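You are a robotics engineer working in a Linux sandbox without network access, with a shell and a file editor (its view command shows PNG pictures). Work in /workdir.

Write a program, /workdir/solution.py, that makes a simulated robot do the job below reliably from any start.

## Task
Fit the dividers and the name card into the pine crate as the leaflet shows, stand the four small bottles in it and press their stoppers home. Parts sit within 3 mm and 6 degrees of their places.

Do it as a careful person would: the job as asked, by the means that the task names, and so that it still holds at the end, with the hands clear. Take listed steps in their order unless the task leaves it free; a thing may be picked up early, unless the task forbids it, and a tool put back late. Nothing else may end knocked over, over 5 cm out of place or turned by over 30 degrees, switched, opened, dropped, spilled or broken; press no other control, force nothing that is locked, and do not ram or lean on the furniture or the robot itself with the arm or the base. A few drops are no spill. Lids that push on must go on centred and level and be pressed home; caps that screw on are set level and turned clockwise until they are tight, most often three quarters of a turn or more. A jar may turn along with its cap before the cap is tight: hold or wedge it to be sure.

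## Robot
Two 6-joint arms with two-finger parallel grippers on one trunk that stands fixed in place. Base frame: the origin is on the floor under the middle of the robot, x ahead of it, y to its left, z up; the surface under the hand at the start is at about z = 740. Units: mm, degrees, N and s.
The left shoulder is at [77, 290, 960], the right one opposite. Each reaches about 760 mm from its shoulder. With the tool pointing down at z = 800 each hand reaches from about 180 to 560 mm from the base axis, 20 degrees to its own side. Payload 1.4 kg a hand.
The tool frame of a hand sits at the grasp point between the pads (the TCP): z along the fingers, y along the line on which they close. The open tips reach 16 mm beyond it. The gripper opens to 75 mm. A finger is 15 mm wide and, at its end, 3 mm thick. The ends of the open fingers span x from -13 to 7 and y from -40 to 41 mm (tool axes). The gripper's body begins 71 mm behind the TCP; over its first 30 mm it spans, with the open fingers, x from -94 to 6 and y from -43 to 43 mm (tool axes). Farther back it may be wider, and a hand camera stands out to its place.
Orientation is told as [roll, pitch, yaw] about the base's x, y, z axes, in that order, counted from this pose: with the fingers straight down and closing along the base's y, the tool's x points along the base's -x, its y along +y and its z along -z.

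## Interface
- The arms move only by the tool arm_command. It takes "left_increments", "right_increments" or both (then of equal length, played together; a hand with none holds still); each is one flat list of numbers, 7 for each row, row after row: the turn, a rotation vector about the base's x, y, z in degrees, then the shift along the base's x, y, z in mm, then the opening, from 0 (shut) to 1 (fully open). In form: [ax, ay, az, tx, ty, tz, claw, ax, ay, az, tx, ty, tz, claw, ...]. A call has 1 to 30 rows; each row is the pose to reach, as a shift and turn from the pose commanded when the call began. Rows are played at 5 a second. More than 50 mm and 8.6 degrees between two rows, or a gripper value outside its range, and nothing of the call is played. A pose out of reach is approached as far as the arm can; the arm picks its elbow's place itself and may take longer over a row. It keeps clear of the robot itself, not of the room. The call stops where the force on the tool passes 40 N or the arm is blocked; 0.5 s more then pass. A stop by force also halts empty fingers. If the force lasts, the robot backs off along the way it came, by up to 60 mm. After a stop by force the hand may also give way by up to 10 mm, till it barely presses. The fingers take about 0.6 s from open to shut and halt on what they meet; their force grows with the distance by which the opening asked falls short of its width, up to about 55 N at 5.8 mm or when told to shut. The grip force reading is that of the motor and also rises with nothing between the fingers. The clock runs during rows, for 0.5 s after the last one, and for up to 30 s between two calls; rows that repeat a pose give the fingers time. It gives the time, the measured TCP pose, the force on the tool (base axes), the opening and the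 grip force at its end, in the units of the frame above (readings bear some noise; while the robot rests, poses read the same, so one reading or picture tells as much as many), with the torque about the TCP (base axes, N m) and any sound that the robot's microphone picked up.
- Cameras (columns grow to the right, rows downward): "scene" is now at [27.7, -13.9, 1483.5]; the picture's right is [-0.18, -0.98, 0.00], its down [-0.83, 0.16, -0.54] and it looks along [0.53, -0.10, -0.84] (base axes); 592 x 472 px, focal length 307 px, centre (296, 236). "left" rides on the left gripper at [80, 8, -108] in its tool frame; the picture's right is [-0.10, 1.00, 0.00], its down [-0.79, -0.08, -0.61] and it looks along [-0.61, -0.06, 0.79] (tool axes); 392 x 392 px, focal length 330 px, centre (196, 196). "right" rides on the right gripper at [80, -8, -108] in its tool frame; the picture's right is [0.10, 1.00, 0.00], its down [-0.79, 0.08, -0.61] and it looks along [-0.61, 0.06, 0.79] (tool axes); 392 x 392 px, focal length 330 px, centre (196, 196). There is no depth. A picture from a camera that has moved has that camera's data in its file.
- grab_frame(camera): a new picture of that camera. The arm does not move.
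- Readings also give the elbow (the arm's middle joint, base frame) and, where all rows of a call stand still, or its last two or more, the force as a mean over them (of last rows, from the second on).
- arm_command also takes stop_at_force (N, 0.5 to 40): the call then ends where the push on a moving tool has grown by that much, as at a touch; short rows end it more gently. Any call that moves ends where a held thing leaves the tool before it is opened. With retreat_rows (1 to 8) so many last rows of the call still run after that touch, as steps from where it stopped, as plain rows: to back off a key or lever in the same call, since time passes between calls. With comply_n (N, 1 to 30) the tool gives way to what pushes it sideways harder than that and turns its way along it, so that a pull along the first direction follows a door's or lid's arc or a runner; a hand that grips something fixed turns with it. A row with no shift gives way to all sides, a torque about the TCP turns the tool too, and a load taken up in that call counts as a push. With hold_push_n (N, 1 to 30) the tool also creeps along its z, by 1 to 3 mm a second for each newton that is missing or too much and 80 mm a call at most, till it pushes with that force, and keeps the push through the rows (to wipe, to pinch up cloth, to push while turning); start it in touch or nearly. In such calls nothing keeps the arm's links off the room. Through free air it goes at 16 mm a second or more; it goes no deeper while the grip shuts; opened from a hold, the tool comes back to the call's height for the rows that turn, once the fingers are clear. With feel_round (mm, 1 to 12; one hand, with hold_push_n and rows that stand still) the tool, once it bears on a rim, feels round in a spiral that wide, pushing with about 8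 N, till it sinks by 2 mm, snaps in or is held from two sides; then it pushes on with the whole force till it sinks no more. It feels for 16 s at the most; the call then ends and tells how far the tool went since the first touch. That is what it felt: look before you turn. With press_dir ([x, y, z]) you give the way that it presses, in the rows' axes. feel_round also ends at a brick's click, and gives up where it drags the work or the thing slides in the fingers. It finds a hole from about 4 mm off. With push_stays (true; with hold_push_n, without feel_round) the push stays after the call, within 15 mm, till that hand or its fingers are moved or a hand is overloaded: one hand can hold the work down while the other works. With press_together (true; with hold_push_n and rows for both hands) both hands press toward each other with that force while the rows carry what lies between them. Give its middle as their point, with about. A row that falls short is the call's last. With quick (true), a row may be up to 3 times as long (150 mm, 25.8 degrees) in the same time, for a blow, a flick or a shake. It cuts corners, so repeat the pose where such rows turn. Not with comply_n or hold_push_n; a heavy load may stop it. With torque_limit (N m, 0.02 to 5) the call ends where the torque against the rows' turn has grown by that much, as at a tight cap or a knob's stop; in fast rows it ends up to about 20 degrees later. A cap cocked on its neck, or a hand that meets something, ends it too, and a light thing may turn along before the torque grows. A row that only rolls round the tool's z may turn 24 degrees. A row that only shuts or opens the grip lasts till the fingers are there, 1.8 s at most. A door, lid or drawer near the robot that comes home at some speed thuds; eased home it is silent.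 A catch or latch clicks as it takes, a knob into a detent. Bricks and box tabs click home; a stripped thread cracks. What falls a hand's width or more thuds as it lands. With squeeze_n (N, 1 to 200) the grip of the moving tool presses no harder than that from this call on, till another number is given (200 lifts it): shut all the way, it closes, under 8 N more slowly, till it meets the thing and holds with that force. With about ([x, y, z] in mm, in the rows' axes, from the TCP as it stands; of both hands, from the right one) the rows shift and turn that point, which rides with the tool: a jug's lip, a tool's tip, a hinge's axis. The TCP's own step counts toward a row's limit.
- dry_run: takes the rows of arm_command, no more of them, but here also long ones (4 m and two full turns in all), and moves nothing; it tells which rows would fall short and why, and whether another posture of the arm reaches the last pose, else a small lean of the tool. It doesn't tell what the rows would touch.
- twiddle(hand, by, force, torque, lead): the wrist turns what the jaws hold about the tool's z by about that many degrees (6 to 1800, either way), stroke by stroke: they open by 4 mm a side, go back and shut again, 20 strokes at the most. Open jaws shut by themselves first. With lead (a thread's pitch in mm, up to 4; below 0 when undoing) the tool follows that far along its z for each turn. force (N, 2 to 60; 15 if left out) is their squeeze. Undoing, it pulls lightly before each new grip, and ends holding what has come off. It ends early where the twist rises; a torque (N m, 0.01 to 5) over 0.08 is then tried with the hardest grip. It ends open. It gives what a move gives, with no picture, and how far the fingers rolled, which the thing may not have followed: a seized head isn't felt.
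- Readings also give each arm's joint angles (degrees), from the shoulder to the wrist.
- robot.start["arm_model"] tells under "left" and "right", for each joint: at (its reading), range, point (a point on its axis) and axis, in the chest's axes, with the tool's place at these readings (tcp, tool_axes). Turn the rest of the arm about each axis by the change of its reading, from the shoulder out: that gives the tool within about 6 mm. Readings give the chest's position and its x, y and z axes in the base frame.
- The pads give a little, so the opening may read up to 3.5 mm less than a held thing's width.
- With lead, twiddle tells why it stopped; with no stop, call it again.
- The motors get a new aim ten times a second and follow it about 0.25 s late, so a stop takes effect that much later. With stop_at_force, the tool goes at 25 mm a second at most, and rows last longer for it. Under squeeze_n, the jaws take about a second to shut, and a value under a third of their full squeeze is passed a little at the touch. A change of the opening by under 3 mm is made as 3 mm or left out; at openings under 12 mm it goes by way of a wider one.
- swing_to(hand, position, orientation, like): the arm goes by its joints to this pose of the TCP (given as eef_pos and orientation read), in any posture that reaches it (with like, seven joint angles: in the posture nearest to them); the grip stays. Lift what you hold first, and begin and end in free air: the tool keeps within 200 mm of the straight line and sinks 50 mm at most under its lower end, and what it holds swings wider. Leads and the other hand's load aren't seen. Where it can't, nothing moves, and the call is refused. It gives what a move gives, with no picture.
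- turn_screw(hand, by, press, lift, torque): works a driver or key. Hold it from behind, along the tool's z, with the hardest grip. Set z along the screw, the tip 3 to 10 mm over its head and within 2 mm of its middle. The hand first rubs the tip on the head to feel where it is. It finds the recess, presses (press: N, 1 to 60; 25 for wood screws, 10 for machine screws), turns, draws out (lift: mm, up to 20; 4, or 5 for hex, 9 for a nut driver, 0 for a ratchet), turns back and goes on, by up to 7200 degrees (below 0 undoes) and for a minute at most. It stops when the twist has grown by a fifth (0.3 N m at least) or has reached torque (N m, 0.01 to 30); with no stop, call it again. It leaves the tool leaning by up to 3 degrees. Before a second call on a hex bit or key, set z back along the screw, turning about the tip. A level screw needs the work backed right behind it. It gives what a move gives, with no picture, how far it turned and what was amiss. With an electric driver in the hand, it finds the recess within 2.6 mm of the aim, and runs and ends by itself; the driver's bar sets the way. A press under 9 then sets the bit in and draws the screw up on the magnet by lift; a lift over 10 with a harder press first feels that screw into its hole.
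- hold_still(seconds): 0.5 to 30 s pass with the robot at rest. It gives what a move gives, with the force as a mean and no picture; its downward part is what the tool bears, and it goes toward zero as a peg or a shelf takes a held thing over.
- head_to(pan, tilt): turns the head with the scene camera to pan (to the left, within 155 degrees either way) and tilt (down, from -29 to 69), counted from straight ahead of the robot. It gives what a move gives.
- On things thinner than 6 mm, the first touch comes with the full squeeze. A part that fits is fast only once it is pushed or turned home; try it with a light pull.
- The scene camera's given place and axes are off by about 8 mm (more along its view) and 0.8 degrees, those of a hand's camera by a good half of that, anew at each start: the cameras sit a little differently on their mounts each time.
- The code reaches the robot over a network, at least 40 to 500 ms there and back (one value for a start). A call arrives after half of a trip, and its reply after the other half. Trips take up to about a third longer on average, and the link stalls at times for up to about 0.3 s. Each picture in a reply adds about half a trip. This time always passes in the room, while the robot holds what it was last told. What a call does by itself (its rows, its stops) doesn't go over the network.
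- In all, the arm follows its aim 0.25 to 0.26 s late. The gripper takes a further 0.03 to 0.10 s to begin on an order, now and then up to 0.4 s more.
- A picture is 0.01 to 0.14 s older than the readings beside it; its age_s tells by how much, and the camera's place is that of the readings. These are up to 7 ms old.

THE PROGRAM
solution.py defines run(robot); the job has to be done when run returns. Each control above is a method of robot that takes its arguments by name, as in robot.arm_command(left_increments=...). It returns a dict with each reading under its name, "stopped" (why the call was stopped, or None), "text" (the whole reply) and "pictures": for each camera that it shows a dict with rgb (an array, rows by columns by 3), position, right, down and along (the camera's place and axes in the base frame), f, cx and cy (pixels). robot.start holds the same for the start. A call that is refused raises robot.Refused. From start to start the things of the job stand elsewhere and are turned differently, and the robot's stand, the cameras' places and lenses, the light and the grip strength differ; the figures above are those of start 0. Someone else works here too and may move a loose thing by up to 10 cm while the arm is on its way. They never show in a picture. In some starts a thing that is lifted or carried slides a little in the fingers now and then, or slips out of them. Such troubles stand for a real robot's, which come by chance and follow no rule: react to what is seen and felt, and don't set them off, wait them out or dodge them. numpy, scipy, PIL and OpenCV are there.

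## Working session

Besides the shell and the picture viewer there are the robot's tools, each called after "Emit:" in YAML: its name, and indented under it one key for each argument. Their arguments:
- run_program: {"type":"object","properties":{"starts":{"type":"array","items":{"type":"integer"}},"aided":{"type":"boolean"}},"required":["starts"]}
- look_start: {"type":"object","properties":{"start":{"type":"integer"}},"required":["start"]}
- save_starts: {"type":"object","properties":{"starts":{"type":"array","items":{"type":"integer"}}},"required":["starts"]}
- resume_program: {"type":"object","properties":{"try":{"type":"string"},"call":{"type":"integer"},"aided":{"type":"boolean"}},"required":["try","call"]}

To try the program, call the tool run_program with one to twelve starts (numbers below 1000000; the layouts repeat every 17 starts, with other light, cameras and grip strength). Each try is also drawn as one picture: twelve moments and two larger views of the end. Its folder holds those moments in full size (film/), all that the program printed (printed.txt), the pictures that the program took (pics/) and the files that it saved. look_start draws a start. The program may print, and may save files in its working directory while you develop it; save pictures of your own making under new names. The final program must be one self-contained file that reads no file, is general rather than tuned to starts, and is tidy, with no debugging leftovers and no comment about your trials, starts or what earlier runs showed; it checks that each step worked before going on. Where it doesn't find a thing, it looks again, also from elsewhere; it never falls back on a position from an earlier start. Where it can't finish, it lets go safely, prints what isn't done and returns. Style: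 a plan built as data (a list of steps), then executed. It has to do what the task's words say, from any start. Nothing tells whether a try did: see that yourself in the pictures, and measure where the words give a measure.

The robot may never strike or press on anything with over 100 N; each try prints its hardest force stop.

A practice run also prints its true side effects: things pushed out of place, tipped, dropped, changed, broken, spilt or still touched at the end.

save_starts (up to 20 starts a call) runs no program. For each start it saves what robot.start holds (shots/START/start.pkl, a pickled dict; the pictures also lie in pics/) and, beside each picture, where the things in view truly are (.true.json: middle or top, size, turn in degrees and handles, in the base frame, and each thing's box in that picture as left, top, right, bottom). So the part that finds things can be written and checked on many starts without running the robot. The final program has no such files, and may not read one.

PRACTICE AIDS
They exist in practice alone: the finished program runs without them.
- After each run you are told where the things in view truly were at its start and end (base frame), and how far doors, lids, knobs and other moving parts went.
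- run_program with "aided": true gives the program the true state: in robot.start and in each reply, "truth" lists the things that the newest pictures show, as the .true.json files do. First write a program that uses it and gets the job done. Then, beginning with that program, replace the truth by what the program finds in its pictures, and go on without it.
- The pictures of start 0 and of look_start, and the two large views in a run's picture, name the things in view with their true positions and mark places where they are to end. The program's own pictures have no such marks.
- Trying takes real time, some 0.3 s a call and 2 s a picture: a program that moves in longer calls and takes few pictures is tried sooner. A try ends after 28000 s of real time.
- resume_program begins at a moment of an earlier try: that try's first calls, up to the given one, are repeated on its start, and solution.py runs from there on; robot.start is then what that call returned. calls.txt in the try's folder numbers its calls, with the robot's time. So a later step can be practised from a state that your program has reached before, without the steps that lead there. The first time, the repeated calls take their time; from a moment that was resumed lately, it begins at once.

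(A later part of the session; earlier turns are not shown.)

```bash
cd /workdir && cat src/g_grasps.py src/j_plan.py
```

```text
# ---------------------------------------------------------------------- choosing grasps

Grip = namedtuple("Grip", "pose width opening cost seats")  # pose: the part's in the tool frame; seats: fit for the last move
Grasp = namedtuple("Grasp", "arm grip pick place score")
STANDOFF, LIFT = 55.0, 30.0
AT_EASE = 14.0  # the score from which a grasp is taken without looking for another way


def grip_at(point, heading, tilt, pinch, *details):
    """Fingers that lean forward by tilt and meet the part's point at pinch mm beyond the TCP."""
    tool = shift(*point) @ spin("z", heading) @ spin("y", -tilt) @ FINGERS_DOWN @ shift(1.0, 0, -pinch)
    return Grip(inverse(tool), *details)


@functools.lru_cache(None)
def grips_of(shape):
    if shape is BOTTLE:
        return ([grip_at((0, 0, 179), 0, tilt, 2, 2 * COLLAR_RADIUS, 52, abs(tilt - 25) / 12, True) for tilt in range(5, 61, 5)]
                + [grip_at((0, 0, 80), 0, tilt, 4, 51, WIDEST, 6 if 0 < tilt < 90 else 14, False)
                   for tilt in (*range(50, 76, 5), *range(90, 136, 15), *range(-105, -44, 15))])
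    if shape is STOPPER:
        return ([grip_at((0, 0, 25.5), 0, tilt, 8, 2 * CAP_RADIUS, 50, abs(tilt - 25) / 10, True) for tilt in range(10, 61, 5)]
                + [grip_at((0, 0, 25), 0, tilt, 8, 2 * CAP_RADIUS, 41, 4, False) for tilt in range(-135, 136, 15)]
                + [grip_at((0, 0, 8), 0, side * tilt, 10, 2 * CORK_RADIUS, 44, 5, False) for side in (1, -1) for tilt in (135, 150, 165)]
                + [Grip(shift(z=10) @ spin("x", side * 90) @ shift(z=-STOPPER_HEIGHT / 2), STOPPER_HEIGHT, 46, 9, False)
                   for side in (1, -1)])
    offsets, depth = ((0, 12, -12), 1) if shape is CARD else ((30, -30, -42), 5)
    return [grip_at((0, -side * offset, shape.height - depth), 90 * side, tilt, 0, 2 * shape.solids[0].half[0], 30,
                    abs(tilt) / 8 + (abs(offset) > 40), True)
            for side in (1, -1) for offset in offsets for tilt in (-20, -10, 0, 10, 20, 30, 40, 45, 50, 55)]


def equivalents(shape, pose, grip, taking):
    """The poses that the part may as well be said to have. A stopper that is gripped end to end comes level."""
    if shape is STOPPER and abs(grip.pose[1, 2]) > 0.5 and 45 < lean_of(pose) < 135:
        middle = apply(pose, [(0, 0, STOPPER_HEIGHT / 2)])[0]
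        pose = shift(*middle) @ spin("z", heading_of(pose)) @ spin("y", 90) @ shift(z=-STOPPER_HEIGHT / 2)
    return pose @ spin("z", np.arange(0, 360, 10) if shape in NAMES else np.array([0] if shape is CARD or taking else [0, 180]))


def rate_grips(room, thing, pose, rise, taking, grips=()):
    """For each arm and grip: how well it takes the part from, or brings it to, this pose, and at which equivalent pose.

    To take a plate that stands far off, the hand may be turned against it; that jams it far less about the upright.
    """
    grips, screens = grips or grips_of(thing.shape), Solids(room.solids([thing]))
    scores, best = np.full((2, len(grips)), -np.inf), np.zeros((2, len(grips), 4, 4))
    for (i, arm), (k, grip) in itertools.product(enumerate(room.arms), enumerate(grips)):
        poses = equivalents(thing.shape, pose, grip, taking)
        tools = poses @ inverse(grip.pose)
        steep = tools[:, 2, 2] < -0.3
        if not steep.any() or thing.shape is BOTTLE and grip.seats and lean_of(pose) > 45:
            continue
        tools, ease = tools[steep], -25 * abs(tools[steep, 2, 1])
        stations = np.stack([tools, tools @ shift(z=-STANDOFF), shift(z=rise) @ tools], 1)
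        if taking:
            ease -= 12 * screens.hide(thing.middle, place_of(stations[:, 1] @ arm.mount))
        if taking and thing.shape not in NAMES:
            stations = within_reach(arm, stations)
            ease -= turn_of(stations[:, 0] @ inverse(tools)) ** 2 @ (1, 1, 0.12)
        angles = arm.solve(stations)
        room_left, elbow = joint_room(angles).min(1), angles[..., 2].min(1)
        ease += 1.5 * np.minimum(room_left, 8) - abs(angles[:, 0, 4:]).sum(1) / 40
        ease -= np.maximum(abs(angles[..., 2] - 6) - 44, 0).max(1) / 3
        tried = [n for n in np.argsort(-np.nan_to_num(ease, nan=-1e3))[:14] if room_left[n] > 2 and elbow[n] > STRETCHED]
        if tried:
            gaps = room.clearance(arm, angles[tried].reshape(-1, 6), grip.opening, [thing], alone=True).reshape(-1, 3).min(1)
            rating = np.where(gaps > 1.5, ease[tried] + 4 * np.sqrt(gaps.clip(0, 25)), -np.inf)
            scores[i, k], best[i, k] = rating.max() - grip.cost, poses[steep][tried[np.argmax(rating)]]
    return scores, best


def best_grasp(room, thing, source, target, seating):
    """The best arm and grip among those rated for both ends."""
    grips = grips_of(thing.shape)
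    both = np.minimum(source[0], target[0]) + 0.3 * np.maximum(source[0], target[0])
    both[:, [seating and not grip.seats for grip in grips]] = -np.inf
    i, k = np.unravel_index(np.argmax(both), both.shape)
    return Grasp(room.arms[i], grips[k], source[1][i, k], target[1][i, k], both[i, k])


def obstacles(room, thing):
    """What is in the way of a thing that is put down on the board."""
    return Solids(room.solids([thing]) + [Solid(room.board @ STOPPER_BLOCK.pose, STOPPER_BLOCK.half, False)])


def free_spots(room, thing, count):
    """Places on the board with room around them."""
    points = places(room, 15.0)
    local = apply(inverse(room.board), points)
    points = points[(abs(local[:, :2]) < BOARD_SOLID.half[:2] - 35).all(1) & (local[:, 1] < -150 - 40 * (thing.shape is BOTTLE))]
    gaps = obstacles(room, thing).distance(points + 15 * UP)
    return points[peaks(points, np.where(gaps > 42, gaps.clip(0, 90) - abs(points[:, 1]) / 30, 0), 55, count)]


def plan_relay(room, thing, target):
    """The best grasp that brings a part to a free spot from which it gets to its rated target, if it has one.

    A part that lies may also be laid down another way: a stopper to go on to its target, a bottle to be stood up.
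    """
    shape, source = thing.shape, rate_grips(room, thing, thing.pose, LIFT, True)
    spots = [shift(*spot) for spot in free_spots(room, thing, 8)]

    def relay(rest, target, seating):
        rated = rate_grips(room, thing, rest, LIFT, False)
        grasp = best_grasp(room, thing, source, rated, False)
        if not (target and np.isfinite(grasp.score)):
            return grasp
        if lean_of(rest) > 45:
            rated = rate_grips(room, thing, at_rest(room, shape, rest), LIFT, True)
        onward = best_grasp(room, thing, rated, target, seating).score
        return grasp._replace(score=min(grasp.score, max(onward, -20 - lean_of(rest) / 10)))

    grasps = [relay(spot, target, True) for spot in spots]
    if grasps and lean_of(thing.pose) > 45 and (shape is STOPPER or max(grasp.score for grasp in grasps) == -np.inf):
        target = target if shape is STOPPER else rate_grips(room, thing, spots[0], LIFT, False)
        lean, around = 93 if shape is STOPPER else 90, obstacles(room, thing)
        rests = [spot @ shift(z=2) @ lying(shape, heading, lean) for spot in spots[:4] for heading in range(0, 360, 30)]
        grasps += [relay(rest, target, shape is STOPPER) for rest in rests
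                   if (around.distance(apply(rest, shape.balls[:, :3])) - shape.balls[:, 3]).min() > 15]
    return max(grasps, key=lambda grasp: grasp.score, default=Grasp(*[None] * 4, -np.inf))


def at_rest(room, shape, pose):
    """How a bottle or stopper that is let go in this pose comes to stand or lie."""
    upright = lean_of(pose) < 30
    point = apply(pose, [(0, 0, 0 if upright else shape.height / 2)])
    place = shift(*point[0, :2], room.ground(point)[0])
    return place if upright else place @ lying(shape, heading_of(pose))


# ------------------------------------------------------------------------------ the plan

Step = namedtuple("Step", "title action check seats tries", defaults=((), 8))
CELLS = [("back left", (1, 1)), ("back right", (1, -1)), ("front left", (-1, 1)), ("front right", (-1, -1))]
DEPTH = RIM_Z - FLOOR_Z


def way_down(*edges, rest=-1.0):
    """Legs that lead straight down past edges at these heights."""
    return [Leg(Job.aim, (0, 0, edges[0] + 5)), *[Leg(Job.pass_edge, (0, 0, edge - 8)) for edge in edges], Leg(Job.land, (0, 0, rest))]


def way_into_pocket():
    """The card keeps off the crate's rim until it is past it."""
    rim, edge = RIM_Z - POCKET_FLOOR_Z, POCKET_TOP_Z - POCKET_FLOOR_Z
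    return [Leg(Job.aim, (-1.5, 0, rim + 5)), Leg(Job.pass_edge, (-1, 0, edge + 5)), *way_down(edge)]


def way_into_cell(outward):
    """A bottle keeps off the divider until it is past its top, and then off the crate's wall."""
    wide, narrow = 2.0 * outward, -0.5 * outward
    return [Leg(Job.aim, (wide, 0, DIVIDER_HEIGHT + 5)), Leg(Job.pass_edge, (wide, 0, DIVIDER_HEIGHT - 7)),
            Leg(Job.pass_edge, (narrow, 0, DEPTH + 4)), Leg(Job.pass_edge, (narrow, 0, DEPTH - 9)),
            Leg(Job.aim, (0, 0, 6)), Leg(Job.land, (0, 0, -1))]


PLATE_SEATS = [Seat("long divider", LONG_DIVIDER, shift(z=FLOOR_Z), way_down(DEPTH)),
               Seat("short divider", SHORT_DIVIDER, shift(z=FLOOR_Z) @ spin("z", 90),
                    way_down(DIVIDER_HEIGHT, DEPTH, DIVIDER_HEIGHT / 2)),
               Seat("name card", CARD, shift(POCKET_X, 0, POCKET_FLOOR_Z), way_into_pocket())]
BOTTLE_SEATS = [Seat(f"{name} bottle", BOTTLE, shift(*np.multiply(signs, CELL), FLOOR_Z), way_into_cell(signs[0]))
                for name, signs in CELLS]
STOPPER_SEATS = [Seat(f"stopper of the {bottle.name}", STOPPER, bottle.pose @ shift(z=BOTTLE_HEIGHT - CORK_LENGTH),
                      way_down(CORK_LENGTH, rest=4)) for bottle in BOTTLE_SEATS]


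def plan():
    """The job, in the order of the leaflet."""
    steps = [Step("map the table and calibrate the hands", Job.start, Job.calibrated)]
    steps += [Step(f"fit the {seat.name}", Job.fit_part, Job.fitted, (seat,)) for seat in PLATE_SEATS]
    steps += [Step("have all stoppers within reach", Job.free_stoppers, Job.stoppers_at_hand, tries=5)]
    steps += [Step(f"stand the {seat.name} in the crate", Job.fit_part, Job.fitted, (seat,)) for seat in BOTTLE_SEATS]
    for seat in STOPPER_SEATS:
        steps += [Step(f"put in the {seat.name}", Job.fit_part, Job.fitted, (seat,)),
                  Step(f"press home the {seat.name}", Job.press, Job.pressed, (seat,), 4)]
    return steps + [Step("look over the bottles", Job.review, Job.reviewed, (BOTTLE_SEATS[-1],), 3),
                    Step("clear the hands", Job.clear, Job.cleared)]


def execute(job, steps):
    """Work on the first step whose check fails. One that has used up its tries ends the job, unless its part is in."""
    tries, troubled = Counter(), False

    def passed(step):
        used_up = tries[step.title] >= step.tries
        return step.check(job, *step.seats) or (used_up and job.calibrated() and all(map(job.occupant, step.seats)))

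    while True:
        step = next(itertools.filterfalse(passed, steps), None)
        if step is None or tries[step.title] >= step.tries:
            return
        SAVE("step", job)
        say("=====", step.title)
        tries[step.title] += 1
        try:
            if troubled:
                job.recover()
            troubled = False
            step.action(job, *step.seats)
        except Trouble as trouble:
            print(f"Trouble in '{step.title}': {trouble}")
            say("TROUBLE", trouble)
            troubled = True


def finish(job, steps):
    """Leave the hands empty and clear, and tell what is not done."""
    for action in (job.recover, job.let_go, job.clear):
        try:
            if not job.cleared():
                action()
        except Trouble as trouble:
            print(f"Trouble in clearing the hands: {trouble}")
    undone = [step.title for step in steps if not (job.calibrated() and step.check(job, *step.seats))]
    print("Not done: " + "; ".join(undone) if undone else "The crate is complete.")


def run(robot):
    job, steps = Job(robot), plan()
    execute(job, steps)
    finish(job, steps)
```

```bash
cd /workdir && cat src/h_survey.py
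```

```text
# ------------------------------------------------------------- calibrating and measuring

HEAD_POSES = [(-2, 58), (-10, 55), (6, 61)]
HAND_PLAY, HEAD_PLAY, DRIFT_PLAY = np.repeat([0.5, 3.0], 3), np.repeat([0.05, 1.0], 3), np.repeat([0.15, 0.8], 3)
SKEWS = (-18, -12, -6, 6, 12, 18)  # turns in its own plane at which a plate is also looked for
RIM_POINTS = np.array([(x, y, RIM_Z + 1) for x in (-60, 0, 60) for y in (-70, 0, 70)])


def landmarks(shape, pose):
    """Points just outside a part that an observer should see."""
    half = shape.solids[0].half
    sides = [(0, -1), (0, 1)] + [(-1, 0), (1, 0)] * shape.solids[0].round
    return apply(pose, [(*(half[:2] * side), z) for side in sides for z in np.array([0, 0.4, 0.7]) * shape.height])


class Surveyor(Rig):
    """Finds the things, calibrates the arms, and measures where a part is."""

    def __init__(self, robot):
        super().__init__(robot)
        self.crate, self.beginnings = None, 0
        self.lost = []  # places where a thing was missed

    def calibrated(self):
        return all(arm.tint is not None for arm in self.arms)

    def start(self):
        """Clear the view, map the table and calibrate both hands."""
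        for arm in self.arms:
            if not self.beginnings:
                parked = PARKED * (arm.sign, 1, 1, 1, 1, 1)
                self.follow(arm, [arm.angles, np.r_[arm.angles[0], parked[1:]], parked])
        pan, tilt = HEAD_POSES[self.beginnings % len(HEAD_POSES)]
        self.beginnings += 1
        self.command("head_to", pan=pan, tilt=tilt)
        self.head_error = np.eye(4)
        self.room.board, self.head_error = anchor(self.overview())
        self.crate = Thing("crate", CRATE, self.room.board)
        self.room.things = [self.crate] + [Thing(name, shape, self.room.board @ shift(*spot)) for name, shape, spot in RACKS]
        self.survey(self.overview(), BOTTLE, STOPPER)
        for arm in self.arms:
            self.calibrate(arm)
            self.park(arm)

    def calibrate(self, arm):
        """Look at the crate from several postures, and fit the camera's mount and the arm's errors."""
        arm.mount, arm.sightings, views = fit_mount(arm.rated_mount, [self.view(arm)]), [], []
        while len(views) < 7 and (len(views) < 4 or len(arm.sightings) < 4):
            postures, shown = self.room.viewpoints(arm, apply(self.crate.pose, RIM_POINTS), (230, 340), [self.crate])
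            if (shown > 0.7).sum() < 10:
                postures, shown = self.room.viewpoints(arm, apply(self.crate.pose, RIM_POINTS), (320, 450), [self.crate])
            postures = postures[shown >= min(0.75, shown.max(initial=0) - 0.1)]
            if not len(postures):
                break
            novelty = norm(postures[:, None] - [view.angles for view in views]).clip(0, 70).min(1) if views else 0
            self.travel(arm, postures[np.argmax(novelty - 0.02 * sweep(postures, arm.angles))])
            views.append(self.view(arm))
            arm.mount = fit_mount(arm.rated_mount, views)
            for _ in range(2):
                sightings = [self.sight(view, wide=len(arm.sightings) < 2) for view in views]
                best = max(support for support, _ in sightings)
                arm.sightings = [sighting for support, sighting in sightings if support > max(0.62, best - 0.14)]
                if arm.sightings:
                    arm.calibrate()
        say('cal', arm.side, np.array([s for s, _ in sightings]))
        if len(arm.sightings) < 2:
            raise Trouble(f"the {arm.side} hand's camera could not make out the crate")
        for view in views:
            view.pose = arm.tool(view.angles) @ arm.mount
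        arm.tint = board_tint(views, self.room)

    def sight(self, view, wide):
        """The camera's pose by the crate in its picture, with the support for it."""
        view.mask_fingers()
        camera = view.arm.tool(view.angles) @ view.arm.mount
        spread = np.repeat([2.5, 12], 3) * (1 if wide else 0.5)
        term = Term(view, CRATE, lambda x: (moved(camera, x), self.crate.pose), self.room.solids([self.crate]))
        best = max(fit([term], spread, 10, slide(term, spread, 70 if wide else 40)), fit([term], spread, 20 if wide else 10),
                   fit([term], spread, 4), key=lambda f: f.count[0])
        weight = np.linalg.cholesky(np.linalg.inv(best.covariance + np.diag(np.repeat([0.2, 0.7], 3) ** 2))).T
        return best.support[0] * (best.count[0] > 70), (view.angles, moved(camera, best.x), weight)

    def all_of(self, shape):
        return [thing for thing in self.room.things if thing.shape is shape]

    def loose(self, shape):
        return [thing for thing in self.all_of(shape) if not thing.seat and all(arm.held is not thing for arm in self.arms)]

    def survey(self, view, *shapes):
        """Bring the loose bottles or stoppers up to date with a picture. Gives the places of doubtful finds.

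        Those that the robot hides stay as they are, and a standing bottle is not given up for one that seems to lie.
        """
        SAVE("survey", self, view, shapes)
        room, doubtful = self.room, []
        tint = view.arm.tint if view.arm else board_tint([view], room)
        for shape in shapes:
            unconfirmed = [thing for thing in self.loose(shape) if view.shows(landmarks(shape, thing.pose), Solids([])).all()]
            known = [thing for thing in room.things if thing not in unconfirmed and (shape is STOPPER or thing.shape is not STOPPER)]
            finds = (find_bottles if shape is BOTTLE else find_stoppers)(view, tint, room, known)
            seen = [Thing(NAMES[shape], shape, find.pose, 6) for find in finds if shape is BOTTLE or self.trusted(view, find)]
            doubtful += [place_of(find.pose) for find in finds if shape is STOPPER and not self.trusted(view, find)]
            say('survey', view.arm and view.arm.side, [(np.round(place_of(f.pose)), round(lean_of(f.pose)), round(f.score, 2)) for f in finds])
            for new in sorted(seen, key=lambda new: min((norm(new.middle - old.middle) for old in unconfirmed), default=0)):
                alike = [old for old in unconfirmed if shape is STOPPER or lean_of(new.pose) < lean_of(old.pose) + 45]
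                old = min(alike, key=lambda old: norm(new.middle - old.middle), default=None)
                apart, complete = norm(new.middle - old.middle) if old else np.inf, len(self.all_of(shape)) == 4
                if apart < (130 if complete else 25):
                    unconfirmed.remove(old)
                    if apart > (10 if shape is BOTTLE else 25) or view.arm:
                        old.pose, old.doubt = new.pose, new.doubt
                        say('updated', old.name, round(apart))
                elif not complete:
                    room.things.append(new)
        return doubtful

    def trusted(self, view, find):
        """Whether a stopper that was found needs no closer look."""
        if view.arm:
            return find.score > 0.7
        return find.score > 0.85 and all(norm((place_of(find.pose) - place)[:2]) > 20 for place in self.lost)

    def search(self, shape, count=4, within=np.inf):
        """Look for bottles or stoppers, within this far of the crate, until so many are known.

        The head looks first; then the hands do, first where the head is unsure or blind or a thing was missed.
        """
        for arm in self.arms:
            self.park(arm)
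        view = self.overview()
        doubtful = self.survey(view, shape)
        points = places(self.room, 25.0, place_of(self.crate.pose), within) + 20 * UP
        chances = np.where(view.shows(points, Solids(self.room.solids())), 1.0, 5.0)
        chances *= (Solids(self.room.solids()).distance(points) > 12) * np.where(points[:, 1] < self.room.board[1, 3] + 100, 1, 0.1)
        for place in self.lost[-2:]:
            chances[norm((points - place)[:, :2]) < 115] += 8
        near = norm(points[:, None] - points) < 75
        for _ in range(14):
            for place in doubtful:
                chances[np.argmin(norm(points - place))] += 100 * (norm(points - place).min() < 40)
            if len(self.all_of(shape)) >= count or (near @ chances).max() < 5:
                return
            patch, doubtful = near[np.argmax(near @ chances)] & (chances > 0), []
            target = points[patch][np.argsort(-chances[patch])[:3 if chances[patch].max() > 50 else 20]]
            for arm in sorted(self.arms, key=lambda arm: norm(target.mean(0) - place_of(arm.base))):
                if self.look_at(arm, target, (220, 330), elevation=60):
                    view = self.view(arm)
                    doubtful = self.survey(view, shape)
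                    chances[view.shows(points, Solids(self.room.solids(grown=True))) & (norm(points - place_of(view.pose)) < 380)] *= 0.1
                    break
            chances[patch] *= 0.5

    def look_at(self, arm, points, distances, without=(), eyes=(), elevation=38):
        """Bring a hand's camera to where it sees these points, from another side than these eyes. Tells whether it could."""
        middle, choices = points.mean(0), []
        for limits in (distances, (distances[1], 450)):
            postures, shown = self.room.viewpoints(arm, points, limits, without)
            rays = place_of(arm.tool(postures) @ arm.mount) - middle
            crossing = np.min([norm(np.cross(unit(rays), unit(eye - middle))) for eye in eyes], 0) if len(eyes) else 0
            slant = abs(np.degrees(np.arcsin(unit(rays)[:, 2])) - elevation)
            ratings = 4 * shown + crossing - slant / 50 - norm(rays) / 300 - sweep(postures, arm.angles) / 2000
            choices += list(zip(ratings, shown, postures))
            if shown.max(initial=0) > 0.8:
                break
        for _, shown, posture in sorted(choices, key=lambda choice: -choice[0])[:4]:
            path = self.room.route(arm, posture) if shown > 0.3 else None
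            if path is not None:
                say('look', arm.side, len(choices), round(shown, 2), (place_of(arm.tool(posture) @ arm.mount) - middle).round())
                self.set_fingers(arm, WIDEST)
                self.follow(arm, path)
                arm.nudge = np.eye(4)
                return True
        return False

    def gauge(self, views, subjects, reach, by_crate=True, steady=False):
        """Fit things (each with its spread) to pictures and adopt the result. Tells whether the first was made out.

        By the crate, the cameras' poses are fitted too; else the things are placed as the one hand saw them last.
        Steady: the last result is changed only a little, unless the pictures clearly ask for more.
        """
        SAVE("gauge", self, views, subjects, reach, by_crate, steady)
        spreads = {view: HAND_PLAY if view.arm else HEAD_PLAY for view in views} if by_crate else dict.fromkeys(views[:-1], DRIFT_PLAY)
        spreads.update(subjects)
        keys, spread = list(spreads), np.concatenate(list(spreads.values()))
        mounts = {view: view.arm.tool(view.angles) if view.arm else view.pose for view in views}
        latest = {view.arm: view for view in views if view.arm}
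        holders = {arm.held: arm for arm in self.arms}
        tools = {arm: arm.tool() for arm in self.arms}

        def share(key, x):
            return x.reshape(-1, 6)[keys.index(key)] if key in spreads else np.zeros(6)

        def camera(view, x):
            return moved(mounts[view], share(view, x)) @ (view.arm.mount if view.arm else np.eye(4))

        def pose(thing, x):
            arm = holders.get(thing)
            if arm:
                return moved(tools[arm], share(latest.get(arm), x)) @ motion(share(thing, x)) @ arm.grip
            return moved(thing.pose, share(thing, x))

        def term(view, thing):
            screens = [s for other in self.room.things if other is not thing for s in other.solids(pose(other, 0 * spread))]
            return Term(view, thing.shape, lambda x: (camera(view, x), pose(thing, x)), screens + self.room.fixtures())

        def support_of(result):
            counts = np.reshape(result.count, (len(shown), -1))
            return counts.sum(1) / (counts / np.reshape(result.support, counts.shape).clip(0.01)).sum(1).clip(30)

        def hits(result):
            return sum(result.count[:len(views)])

        def merit(result):
            return hits(result) * support_of(result)[0]

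        def fit_askew(plate, degrees):
            """The fit that begins with the plate turned in its own plane."""
            arm, turn = holders.get(plate), about(plate.shape.height / 2 * Z, (degrees, 0, 0, 0, 0, 0))
            six = difference(arm.grip @ turn @ inverse(arm.grip), np.eye(4)) if arm else difference(plate.pose @ turn, plate.pose)
            start = np.concatenate([six * (key is plate) for key in keys])
            return fit(terms, spread + abs(start), 1.6, snap(terms, spread, reach, start))

        shown = list(subjects) + [self.crate] * by_crate
        terms = [term(view, thing) for thing in shown for view in views]
        result = max(fit(terms, spread, reach / 2), fit(terms, spread, 1.6, snap(terms, spread, reach)), key=lambda f: sum(f.count))
        if steady:
            calm = fit(terms, spread / 4, 1.6)
            result = calm if hits(calm) > 0.9 * hits(result) else result
        elif by_crate and shown[0].shape not in NAMES:
            turned = max((fit_askew(shown[0], degrees) for degrees in SKEWS), key=merit)
            say('askew', round(merit(result)), round(merit(turned)), turned.x.reshape(-1, 6)[len(views)].round(1))
            result = turned if merit(turned) > 1.2 * merit(result) else result
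        supports = support_of(result)
        say('gauge', [t.name for t in shown], 'calm' * (steady and result is calm), 'n', np.reshape(result.count, (len(shown), -1)).tolist(), 'sup', supports, 'x', result.x.reshape(-1, 6).round(1).tolist())
        DEBUG(views, [(t.shape, t.poses(result.x), t.screens, t.view) for t in terms])
        if supports[0] < 0.45:
            return False
        for thing, support in zip(subjects, supports):
            if support >= 0.45:
                thing.pose = pose(thing, result.x)
                if thing in holders:
                    holders[thing].grip = motion(share(thing, result.x)) @ holders[thing].grip
        for arm, view in latest.items():
            arm.nudge = about(place_of(mounts[view]), share(view, result.x)) @ arm.nudge
        return True


def fit_mount(mount, views):
    """The camera's pose on its hand, by the fingers in its pictures."""
    terms = []
    for view in views:
        bare = View(view.picture, np.eye(4))
        bare.free[int(0.78 * len(bare.free)):] = 0
        terms.append(Term(bare, Fingers(view.opening), lambda x: (moved(mount, x), np.eye(4)), []))
    spread = np.array([0.25, 0.25, 0.25, 4.2, 2.6, 4.8])
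    fits = [fit(terms, spread, 3), fit(terms, spread, 10), fit(terms, spread, 5, slide(terms[-1], spread, 30))]
    return moved(mount, max(fits, key=lambda f: sum(f.support)).x)
```

View /workdir/v/a.png

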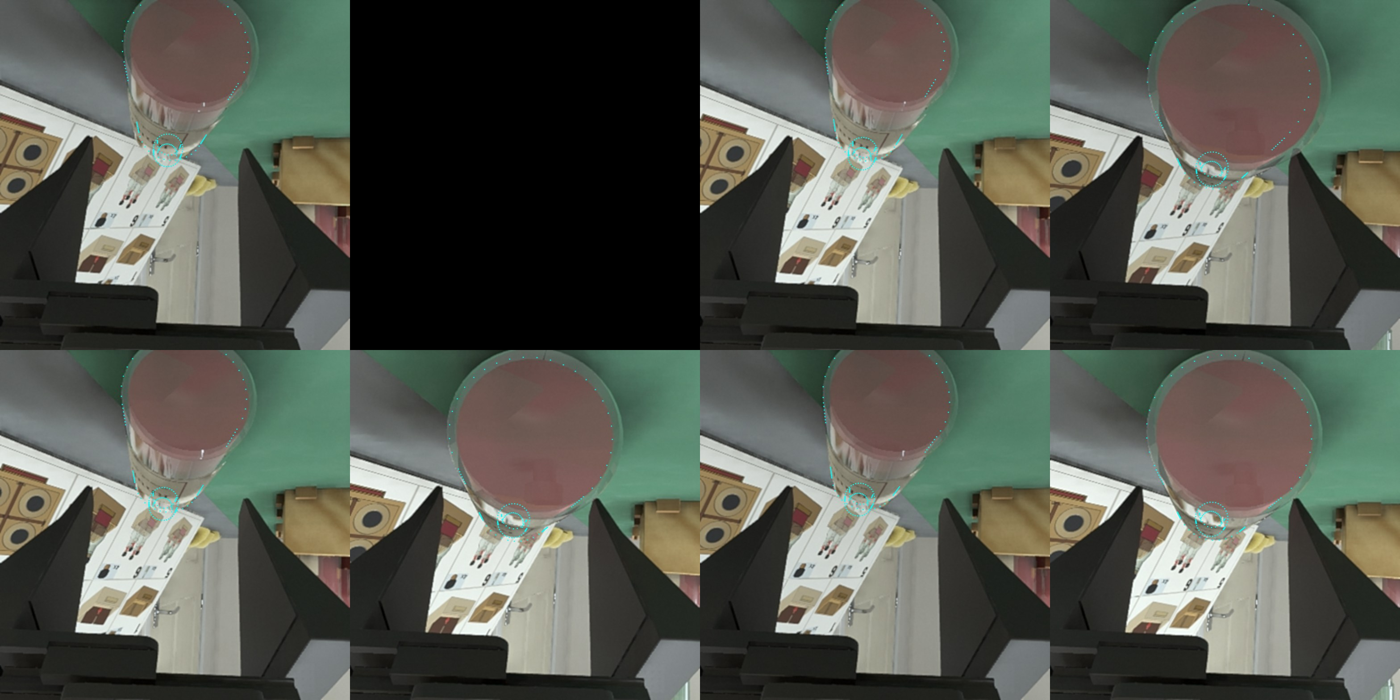

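```bash
cd /workdir && cat src/b_shapes.py src/d_vision.py
```

```text
# ------------------------------------------------------------------------------ shapes

X, Y, Z = np.eye(3)
RED, GREEN, DARK, ANY = range(4)
TONES = np.array([[3.0, -3.0, 0.0], [-3.0, 3.0, 0.0], [-0.6, -0.6, -0.6], [0.0, 0.0, 0.0]])

Edge = namedtuple("Edge", "points along face other crease tone")
Outline = namedtuple("Outline", "points along outward rim tone")


def straight(start, end, face, other, crease=False, tone=RED, pitch=5.0):
    """Samples of the edge between two faces. A crease also shows where both faces are seen."""
    start, end = np.array(start, float), np.array(end, float)
    count = max(2, int(norm(end - start) / pitch))
    points = start + np.linspace(0.06, 0.94, count)[:, None] * (end - start)
    return Edge(points, *(np.array([v] * count) for v in (unit(end - start), face, other, crease, tone)))


def ring(radius, z, axial, radial=1, slope=0.0, crease=False, tone=ANY, count=36):
    """Samples of the circular edge between a cylinder and an end face, which may slope."""
    out = spin("z", np.arange(count) * 360 / count)[:, :3, 0]
    return Edge(out * radius + z * Z, np.cross(Z, out), out * radial, unit(axial * Z + slope * out),
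                *(np.array([v] * count) for v in (crease, tone)))


def box_edges(solid, **style):
    edges = []
    for along, a, b in ((X, Y, Z), (Y, Z, X), (Z, X, Y)):
        for face, other in itertools.product((a, -a), (b, -b)):
            middle = place_of(solid.pose) + (face + other) * solid.half
            edges.append(straight(middle - along * solid.half, middle + along * solid.half, face, other, **style))
    return edges


class Shape:
    """A rigid part: solids for clearances, edges and turned flanks for fitting it to pictures."""

    def __init__(self, solids, edges=(), flanks=(), balls=None, glass=False):
        self.solids, self.opaque = solids, [] if glass else solids
        self.edges = Edge(*map(np.concatenate, zip(*edges))) if edges else None
        self.flanks = np.array([(*(np.add(low, np.subtract(high, low) * t)), *unit(np.subtract(high, low)), tone)
                                for low, high, count, tone in flanks for t in np.linspace(0, 1, count)])
        self.balls = balls
        self.height = max(s.pose[2, 3] + s.half[2] for s in solids)

    def outline(self, eye):
        """The edges that may show from the eye, in the part's own frame."""
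        edges = self.edges
        ray = unit(eye - edges.points)
        a, b = dot(edges.face, ray), dot(edges.other, ray)
        rim = (a > 0) != (b > 0)
        shown = rim | (edges.crease & (np.minimum(a, b) > 0.03))
        parts = [(edges.points[shown], edges.along[shown], (edges.face + edges.other)[shown],
                  rim[shown], np.where(rim, edges.tone, ANY)[shown])]
        if len(self.flanks):
            r, z, dr, dz, tone = self.flanks.T
            cosine = (r + dr * (eye[2] - z) / dz) / max(norm(eye[:2]), 1e-3)
            shown = abs(cosine) < 0.9
            for side in (1, -1):
                angle = np.arctan2(eye[1], eye[0]) + side * np.arccos(np.clip(cosine, -1, 1))
                out = np.c_[np.cos(angle), np.sin(angle), 0 * angle]
                parts.append([v[shown] for v in (out * r[:, None] + np.outer(z, Z), out * dr[:, None] + np.outer(dz, Z),
                                                 out, shown, tone.astype(int))])
        return Outline(*map(np.concatenate, zip(*parts)))


CRATE_OUT, CRATE_IN, RIM_Z, FLOOR_Z = (65.5, 74.5), (57.6, 66.8), 69.3, 8.0
POCKET_X, POCKET_FLOOR_Z, POCKET_TOP_Z = -70.7, 45.0, 58.0
CELL = (30.1, 34.6)
DIVIDER_HEIGHT, BOTTLE_HEIGHT, COLLAR_RADIUS = 74.0, 190.0, 13.35
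CORK_RADIUS, CORK_LENGTH, CAP_RADIUS, STOPPER_HEIGHT = 8.9, 19.0, 14.4, 31.0


def crate_shape():
    (ox, oy), (ix, iy), top = CRATE_OUT, CRATE_IN, RIM_Z
    solids = [box(-ix, ix, -iy, iy, 0, FLOOR_Z), box(-75.5, -ox, -36, 36, 41.5, POCKET_TOP_Z)]
    edges = []
    for s in (1, -1):
        solids += [box(s * ix, s * ox, -oy, oy, 0, top), box(-ox, ox, s * iy, s * oy, 0, top)]
        edges += [straight((s * ox, -oy, top), (s * ox, oy, top), s * X, Z),
                  straight((-ox, s * oy, top), (ox, s * oy, top), s * Y, Z),
                  straight((s * ix, -iy, top), (s * ix, iy, top), -s * X, Z, crease=True, tone=ANY),
                  straight((-ix, s * iy, top), (ix, s * iy, top), -s * Y, Z, crease=True, tone=ANY),
                  straight((s * ox, -30, 0), (s * ox, 30, 0), s * X, -Z),
                  straight((-25, s * oy, 0), (25, s * oy, 0), s * Y, -Z)]
        edges += [straight((s * ox, t * oy, 12), (s * ox, t * oy, top), s * X, t * Y) for t in (1, -1)]
    return Shape(solids, edges)


def plate_shape(length, thickness, height):
    """A plate standing along y, with its origin in the middle of its lower edge."""
    solid = box(-thickness / 2, thickness / 2, -length / 2, length / 2, 0, height)
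    balls = [(0, y, z, 4) for y in np.linspace(3 - length / 2, length / 2 - 3, 9) for z in np.linspace(4, height - 4, 4)]
    return Shape([solid], box_edges(solid, crease=True, pitch=4.0), balls=np.array(balls))


def bottle_shape():
    """Origin in the middle of the base. The pink filling and the collar are what shows."""
    solids = [cylinder(25.5, 0, 108), cylinder(22, 108, 120), cylinder(17.5, 120, 133),
              cylinder(12.3, 133, 168), cylinder(COLLAR_RADIUS, 168, BOTTLE_HEIGHT)]
    edges = [ring(COLLAR_RADIUS, BOTTLE_HEIGHT, 1, crease=True), ring(9.4, BOTTLE_HEIGHT, 1, -1),
             ring(COLLAR_RADIUS, 168, -1), ring(9.7, 152.1, 1, tone=RED, count=20),
             ring(23, 105, 1, slope=2.5, tone=RED), ring(23, 4, -1, tone=RED)]
    flanks = [((23.1, 7), (23.1, 22), 7, RED), ((23.1, 78), (23.1, 100), 10, RED), ((22.65, 107), (10.75, 137), 12, RED),
              ((9.8, 141), (9.8, 150), 4, RED), ((COLLAR_RADIUS, 170), (COLLAR_RADIUS, 188), 7, ANY)]
    balls = [(0, 0, z, 26) for z in (26, 48, 70, 92, 108)] + [(0, 0, 135, 18), (0, 0, 158, 14), (0, 0, 178, 16)]
    balls += [(*19.5 * spin("z", a)[:2, 0], 6, 6) for a in range(0, 360, 45)]
    return Shape(solids, edges, flanks, np.array(balls), glass=True)


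def stopper_shape():
    """Origin in the middle of the cork's end."""
    solids = [cylinder(CORK_RADIUS, 0, CORK_LENGTH), cylinder(CAP_RADIUS, CORK_LENGTH, STOPPER_HEIGHT)]
    edges = [ring(CAP_RADIUS - 0.3, STOPPER_HEIGHT, 1, crease=True, tone=DARK), ring(CAP_RADIUS, CORK_LENGTH, -1, tone=DARK),
             ring(CORK_RADIUS - 1.8, 0, -1, tone=RED, count=20)]
    flanks = [((CAP_RADIUS, CORK_LENGTH + 2), (CAP_RADIUS, STOPPER_HEIGHT - 2), 5, DARK),
              ((CORK_RADIUS, 3), (CORK_RADIUS, CORK_LENGTH - 2), 6, RED)]
    return Shape(solids, edges, flanks, np.array([(0, 0, 9, 9.5), (0, 0, 24, 15.5)]))


class Fingers:
    """The outline of the two fingers as their own camera sees them, in the tool frame."""

    opaque = []
    CORNERS = np.array([[-52.1, 2.34, -36.9], [-26.0, 0.59, -7.6], [-17.5, 0.05, 1.85], [-4.95, 0.0, 15.5],
                        [5.1, 0.12, 16.0], [5.95, 2.63, 16.0], [6.1, 7.5, -11.7], [6.4, 22.45, -48.0]])

    def __init__(self, opening):
        self.sides = [(self.CORNERS + opening / 2 * Y) * (1, s, 1) for s in (1, -1)]

    def outline(self, eye):
        points, along, outward = [], [], []
        for sign, corners in zip((1, -1), self.sides):
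            for start, end, count in zip(corners, corners[1:], (14, 6, 6, 2, 2, 12, 14)):
                points += [start + (end - start) * (k + 0.5) / count for k in range(count)]
                along += [unit(end - start)] * count
                outward += [sign * np.cross(end - start, start - eye)] * count
        count = len(points)
        return Outline(np.array(points), np.array(along), np.array(outward), np.ones(count, bool), np.full(count, DARK))


CRATE, BOTTLE, STOPPER = crate_shape(), bottle_shape(), stopper_shape()
NAMES = {BOTTLE: "bottle", STOPPER: "stopper"}  # the round parts, which may stand anywhere
LONG_DIVIDER = plate_shape(132, 5, DIVIDER_HEIGHT)
SHORT_DIVIDER = plate_shape(114, 5, DIVIDER_HEIGHT)
CARD = plate_shape(64, 3, 52)
FOUR_BOTTLES = Shape([box(-56, 56, -60, 60, 0, 115), box(-44, 44, -48, 48, 0, BOTTLE_HEIGHT + 12)])
BOARD_SOLID = box(-160, 160, -400, 400, TABLE_Z - BOARD_Z, 0)
BOARD = Shape([BOARD_SOLID], box_edges(BOARD_SOLID, tone=GREEN, pitch=12.0))


class Thing:
    """A part and where it is thought to be; doubt is how far off that may be."""

    def __init__(self, name, shape, pose, doubt=0.0):
        self.name, self.shape, self.pose, self.doubt = name, shape, pose, doubt
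        self.seat = self.grasp = None  # the name of the seat that it is in or over, and how it was last gripped
        self.origin, self.moves, self.snapped = pose, 0, False  # origin: where it last stood loose

    @property
    def middle(self):
        return apply(self.pose, [(0, 0, self.shape.height / 2)])[0]

    def solids(self, pose=None, grown=0.0):
        pose = self.pose if pose is None else pose
        return [Solid(pose @ s.pose, s.half + grown, s.round) for s in self.shape.solids]


# ------------------------------------------------------------------------------ vision

def camera_pose(picture):
    pose = shift(*picture["position"])
    pose[:3, :3] = Rotation.from_matrix(np.c_[picture["right"], picture["down"], picture["along"]]).as_matrix()
    return pose


class View:
    """A picture, its camera's pose, and what of the robot stands in its way."""

    def __init__(self, picture, pose, balls=None, arm=None):
        self.picture, self.rgb = picture, picture["rgb"].astype(np.float32) + 12
        red, green, blue = np.moveaxis(np.log(cv2.GaussianBlur(self.rgb, (0, 0), 0.6)), -1, 0)
        self.tints = np.dstack([red - green, blue - green, (red + green + blue) / 3])
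        self.focal, self.centre = picture["f"], np.array([picture["cx"], picture["cy"]])
        self.pose, self.arm = pose, arm
        self.balls = balls or (np.zeros((0, 3)), np.zeros(0))
        self.free = np.pad(np.ones(np.subtract(self.rgb.shape[:2], 8), np.uint8), 4)
        if arm:
            self.angles, self.opening = arm.angles, arm.opening

    def grain(self):
        """For each pixel the direction across its edge, as a vector of twice the angle that is long on clear edges."""
        down, right = np.gradient(np.log(cv2.GaussianBlur(self.rgb, (0, 0), 0.9)), axis=(0, 1))
        strength = dot(right, right) + dot(down, down) + 0.025 ** 2
        return np.dstack([dot(right, right) - dot(down, down), 2 * dot(right, down)]) / strength[..., None]

    def mask_fingers(self):
        to_camera = inverse(self.arm.mount)
        self.free[4:-4, 4:-4] = 1
        for corners in Fingers(self.opening).sides:
            outline = self.pixels(apply(to_camera, np.r_[corners, [corners[-1] * (1, 1.2, 1.3)]])).astype(np.int32)
            cv2.fillPoly(self.free, [outline], 0)
            cv2.polylines(self.free, [outline], True, 0, 7)
        self.free[int(self.pixels(apply(to_camera, [(7, 0, -56)]))[0, 1]):] = 0

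    def pixels(self, points):
        """Picture coordinates of points given in the camera's frame."""
        return points[..., :2] / np.maximum(points[..., 2:], 1.0) * self.focal + self.centre

    def project(self, points):
        return self.pixels(apply(inverse(self.pose), points.reshape(-1, 3))).reshape(points.shape[:-1] + (2,))

    def cover(self, solids):
        """The pixels that these solids cover."""
        covered = np.zeros(self.free.shape, np.uint8)
        for pose, half, is_round in solids:
            ring_points = spin("z", np.arange(0, 360, 30))[:, :2, 0] if is_round else itertools.product((1, -1), repeat=2)
            corners = apply(inverse(self.pose) @ pose, np.array([(*p, z) for p in ring_points for z in (1, -1)]) * half)
            if corners[:, 2].min() > 20:
                cv2.fillConvexPoly(covered, cv2.convexHull(self.pixels(corners).astype(np.int32)), 1)
        return covered > 0

    def lookup(self, image, pixels):
        column, row = (np.clip(np.nan_to_num(pixels[..., k]), 0, image.shape[1 - k] - 1).astype(int) for k in (0, 1))
        return image[row, column]

    def shows(self, points, solids, camera=None):
        """Which of these points are in the picture and not hidden."""
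        camera = self.pose if camera is None else camera
        seen = self.lookup(self.free, self.pixels(apply(inverse(camera), points))) > 0
        seen[seen] = in_sight(place_of(camera), points[seen], solids, self.balls)
        return seen

    def edges(self, pixels, normals, tones, reach):
        """Offsets and strengths of the edges that cross each normal within reach."""
        steps = np.arange(-reach - 3, reach + 3.01, 0.5)
        sideways = np.arange(-2, 3)[:, None] * (normals[:, None, None, ::-1] * (-1, 1))
        grid = (pixels[:, None, None] + steps[:, None, None] * normals[:, None, None] + sideways - 0.5).astype(np.float32)
        colours = cv2.remap(self.rgb, grid.reshape(len(pixels), -1, 2), None, cv2.INTER_LINEAR,
                            borderMode=cv2.BORDER_REPLICATE).reshape(len(pixels), len(steps), 5, 3).mean(2)
        slope = 2 * gaussian_filter1d(colours, 1.6, axis=1, order=1)
        level = gaussian_filter1d(colours, 4.0, axis=1)
        toned = -dot(slope / level, TONES[tones][:, None])
        size = norm(slope) / colours.mean((1, 2))[:, None]
        size = np.where((tones == ANY)[:, None], size, toned if reach > 4 else size * (toned > -0.3 * size))
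        before, here, after = size[:, :-2], size[:, 1:-1], size[:, 2:]
        peak = (here > before) & (here >= after) & (here > 0.035) & (abs(steps[1:-1]) <= reach)
        offsets = steps[1:-1] + 0.25 * (before - after) / np.minimum(before - 2 * here + after, -1e-9)
        strengths = np.where(peak, here, 0)
        return offsets, np.where(strengths > 0.35 * strengths.max(1, keepdims=True), strengths, 0)


def in_sight(eye, points, solids, balls):
    centres, radii = balls
    ray = unit(points - eye)
    along = np.clip(ray @ (centres - eye).T, 0, norm(points - eye)[:, None])
    behind_robot = (norm(eye + along[..., None] * ray[:, None] - centres) < radii).any(1)
    return ~behind_robot & ~solids.hide(eye, points)


Term = namedtuple("Term", "view shape poses screens")  # poses(x) gives the camera's and the shape's pose
Fit = namedtuple("Fit", "x covariance support count")


class Match:
    """The edges of one picture that lie near one shape's outline."""

    def __init__(self, term, x, reach):
        self.term = view, shape, poses, screens = term
        camera, pose = poses(x)
        to_camera = inverse(camera) @ pose
        eye = place_of(inverse(to_camera))
        outline = shape.outline(eye)
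        pixels_per_mm = view.focal / np.median(norm(outline.points - eye))
        self.reach = float(np.clip(reach * pixels_per_mm, 2, 45))
        solids = Solids(screens + [Solid(pose @ s.pose, s.half, s.round) for s in shape.opaque])
        keep = view.shows(apply(pose, outline.points + 0.3 * unit(outline.outward)), solids, camera)
        keep &= outline.rim | (pixels_per_mm > 0.5)
        if self.reach > 6 and (outline.tone[keep] != ANY).sum() > 15:
            keep &= outline.tone != ANY
        self.points, self.tones = outline.points[keep], outline.tone[keep]
        self.pixels, ahead, outside = (view.pixels(apply(to_camera, self.points + 0.2 * unit(step)))
                                       for step in (0 * self.points, outline.along[keep], outline.outward[keep]))
        normals = unit(ahead - self.pixels)[:, ::-1] * (-1, 1)
        self.normals = normals * np.where(dot(normals, outside - self.pixels) < 0, -1, 1)[:, None]
        if keep.any():
            self.offsets, self.strengths = view.edges(self.pixels, self.normals, self.tones, self.reach)
        else:
            self.offsets = self.strengths = np.zeros((0, 1))

    def position(self, x):
        camera, pose = self.term.poses(x)
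        return dot(self.term.view.pixels(apply(inverse(camera) @ pose, self.points)) - self.pixels, self.normals)

    def misfit(self, position, scale):
        """Distance to the best edge for each sample, and whether it has one."""
        gaps = self.offsets - position[:, None]
        best = np.argmax(self.strengths / (1 + (gaps / scale) ** 2), 1)[:, None]
        return np.take_along_axis(gaps, best, 1)[:, 0], np.take_along_axis(self.strengths, best, 1)[:, 0] > 0


def fit(terms, spread, reach, start=None):
    """Find the parameters (zero, give or take spread) that lay the outlines on the pictures' edges.

    The search begins reach mm wide and narrows. Support is, for each term, the share of the
    visible outline that ends on an edge.
    """
    prior = np.diag(1 / np.square(np.asarray(spread, float)))
    x = np.zeros(len(prior)) if start is None else np.array(start, float)
    reaches = [reach * 0.55 ** k for k in range(12) if reach * 0.55 ** k > 1.5] + [1.2, 0.8]
    for reach in reaches:
        matches = [Match(term, x, reach) for term in terms]
        origin, bases = x, [m.position(x) for m in matches]
        slopes = [np.array([m.position(x + step) - base for step in 0.01 * np.eye(len(x))]).T / 0.01
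                  for m, base in zip(matches, bases)]
        for share in (0.6, 0.4, 0.28, 0.22, 0.22):
            information, pull, hits = prior.copy(), -prior @ x, []
            for m, base, slope in zip(matches, bases, slopes):
                scale = share * m.reach
                gap, found = m.misfit(base + slope @ (x - origin), scale)
                weight = found / (1 + (gap / scale) ** 2) ** 2 / (3 * scale ** 2)
                information += slope.T @ (slope * weight[:, None])
                pull += slope.T @ (weight * gap)
                hits.append(found & (abs(gap) < 1.0))
            x = x + np.linalg.solve(information, pull)
    return Fit(x, np.linalg.inv(information), [h.sum() / max(len(h), 1) for h in hits], [int(h.sum()) for h in hits])


def slide(term, spread, reach):
    """Parameters that shift the whole outline, by up to reach pixels, to where it parts two tones best."""
    view, x = term.view, np.zeros(len(spread))
    match = Match(term, x, 30)
    if len(match.points) < 10:
        return x
    steps = np.arange(-reach, reach + 1, 2.5)
    shifts = np.stack(np.meshgrid(steps, steps), -1).reshape(-1, 1, 2)
    logs = np.log(cv2.GaussianBlur(view.rgb, (0, 0), 2))
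    inner, outer = (match.pixels + shifts + step * match.normals for step in (-4, 4))
    contrast = dot(view.lookup(logs, inner) - view.lookup(logs, outer), TONES[match.tones]).clip(-0.3, 0.6)
    best = shifts[np.argmax((contrast * view.lookup(view.free, inner) * view.lookup(view.free, outer)).mean(1)), 0]
    slope = np.array([match.position(step) - match.position(x) for step in 0.01 * np.diag(spread)]).T / 0.01
    return np.linalg.solve(slope.T @ slope + 30 * np.eye(len(x)), slope.T @ match.normals @ best) * spread


def snap(terms, spread, reach, start=0.0):
    """Parameters that shift each outline, by up to reach mm, to where the picture's edges run along it."""
    x = np.zeros(len(spread)) + start
    information, pull = np.eye(len(x)), np.zeros(len(x))
    for term in terms:
        view, match = term.view, Match(term, x, 0)
        if len(match.points) < 10:
            continue
        camera, pose = term.poses(x)
        pixels = min(reach * view.focal / np.median(norm(apply(inverse(camera) @ pose, match.points))), 45)
        steps = np.arange(-int(pixels), int(pixels) + 1.0)
        shifts = np.stack(np.meshgrid(steps, steps), -1).reshape(-1, 2)
        doubled = np.c_[match.normals[:, 0] ** 2 - match.normals[:, 1] ** 2, 2 * match.normals.prod(1)]
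        scores = dot(view.lookup(view.grain, match.pixels + shifts[:, None]), doubled).mean(1)
        best = np.argmax(scores * (1 - 0.15 * norm(shifts) / pixels))
        slope = np.array([match.position(x + step) - match.position(x) for step in 0.01 * np.diag(spread)]).T / 0.01
        information += max(scores[best], 0) ** 2 * slope.T @ slope
        pull += max(scores[best], 0) ** 2 * slope.T @ match.normals @ shifts[best]
    return x + np.linalg.solve(information, pull) * spread


def refine(view, shape, pose, spread, reach, screens):
    """The pose of one shape that fits one picture best, with the fit."""
    result = fit([Term(view, shape, lambda x: (view.pose, moved(pose, x)), screens)], spread, reach)
    return moved(pose, result.x), result
```

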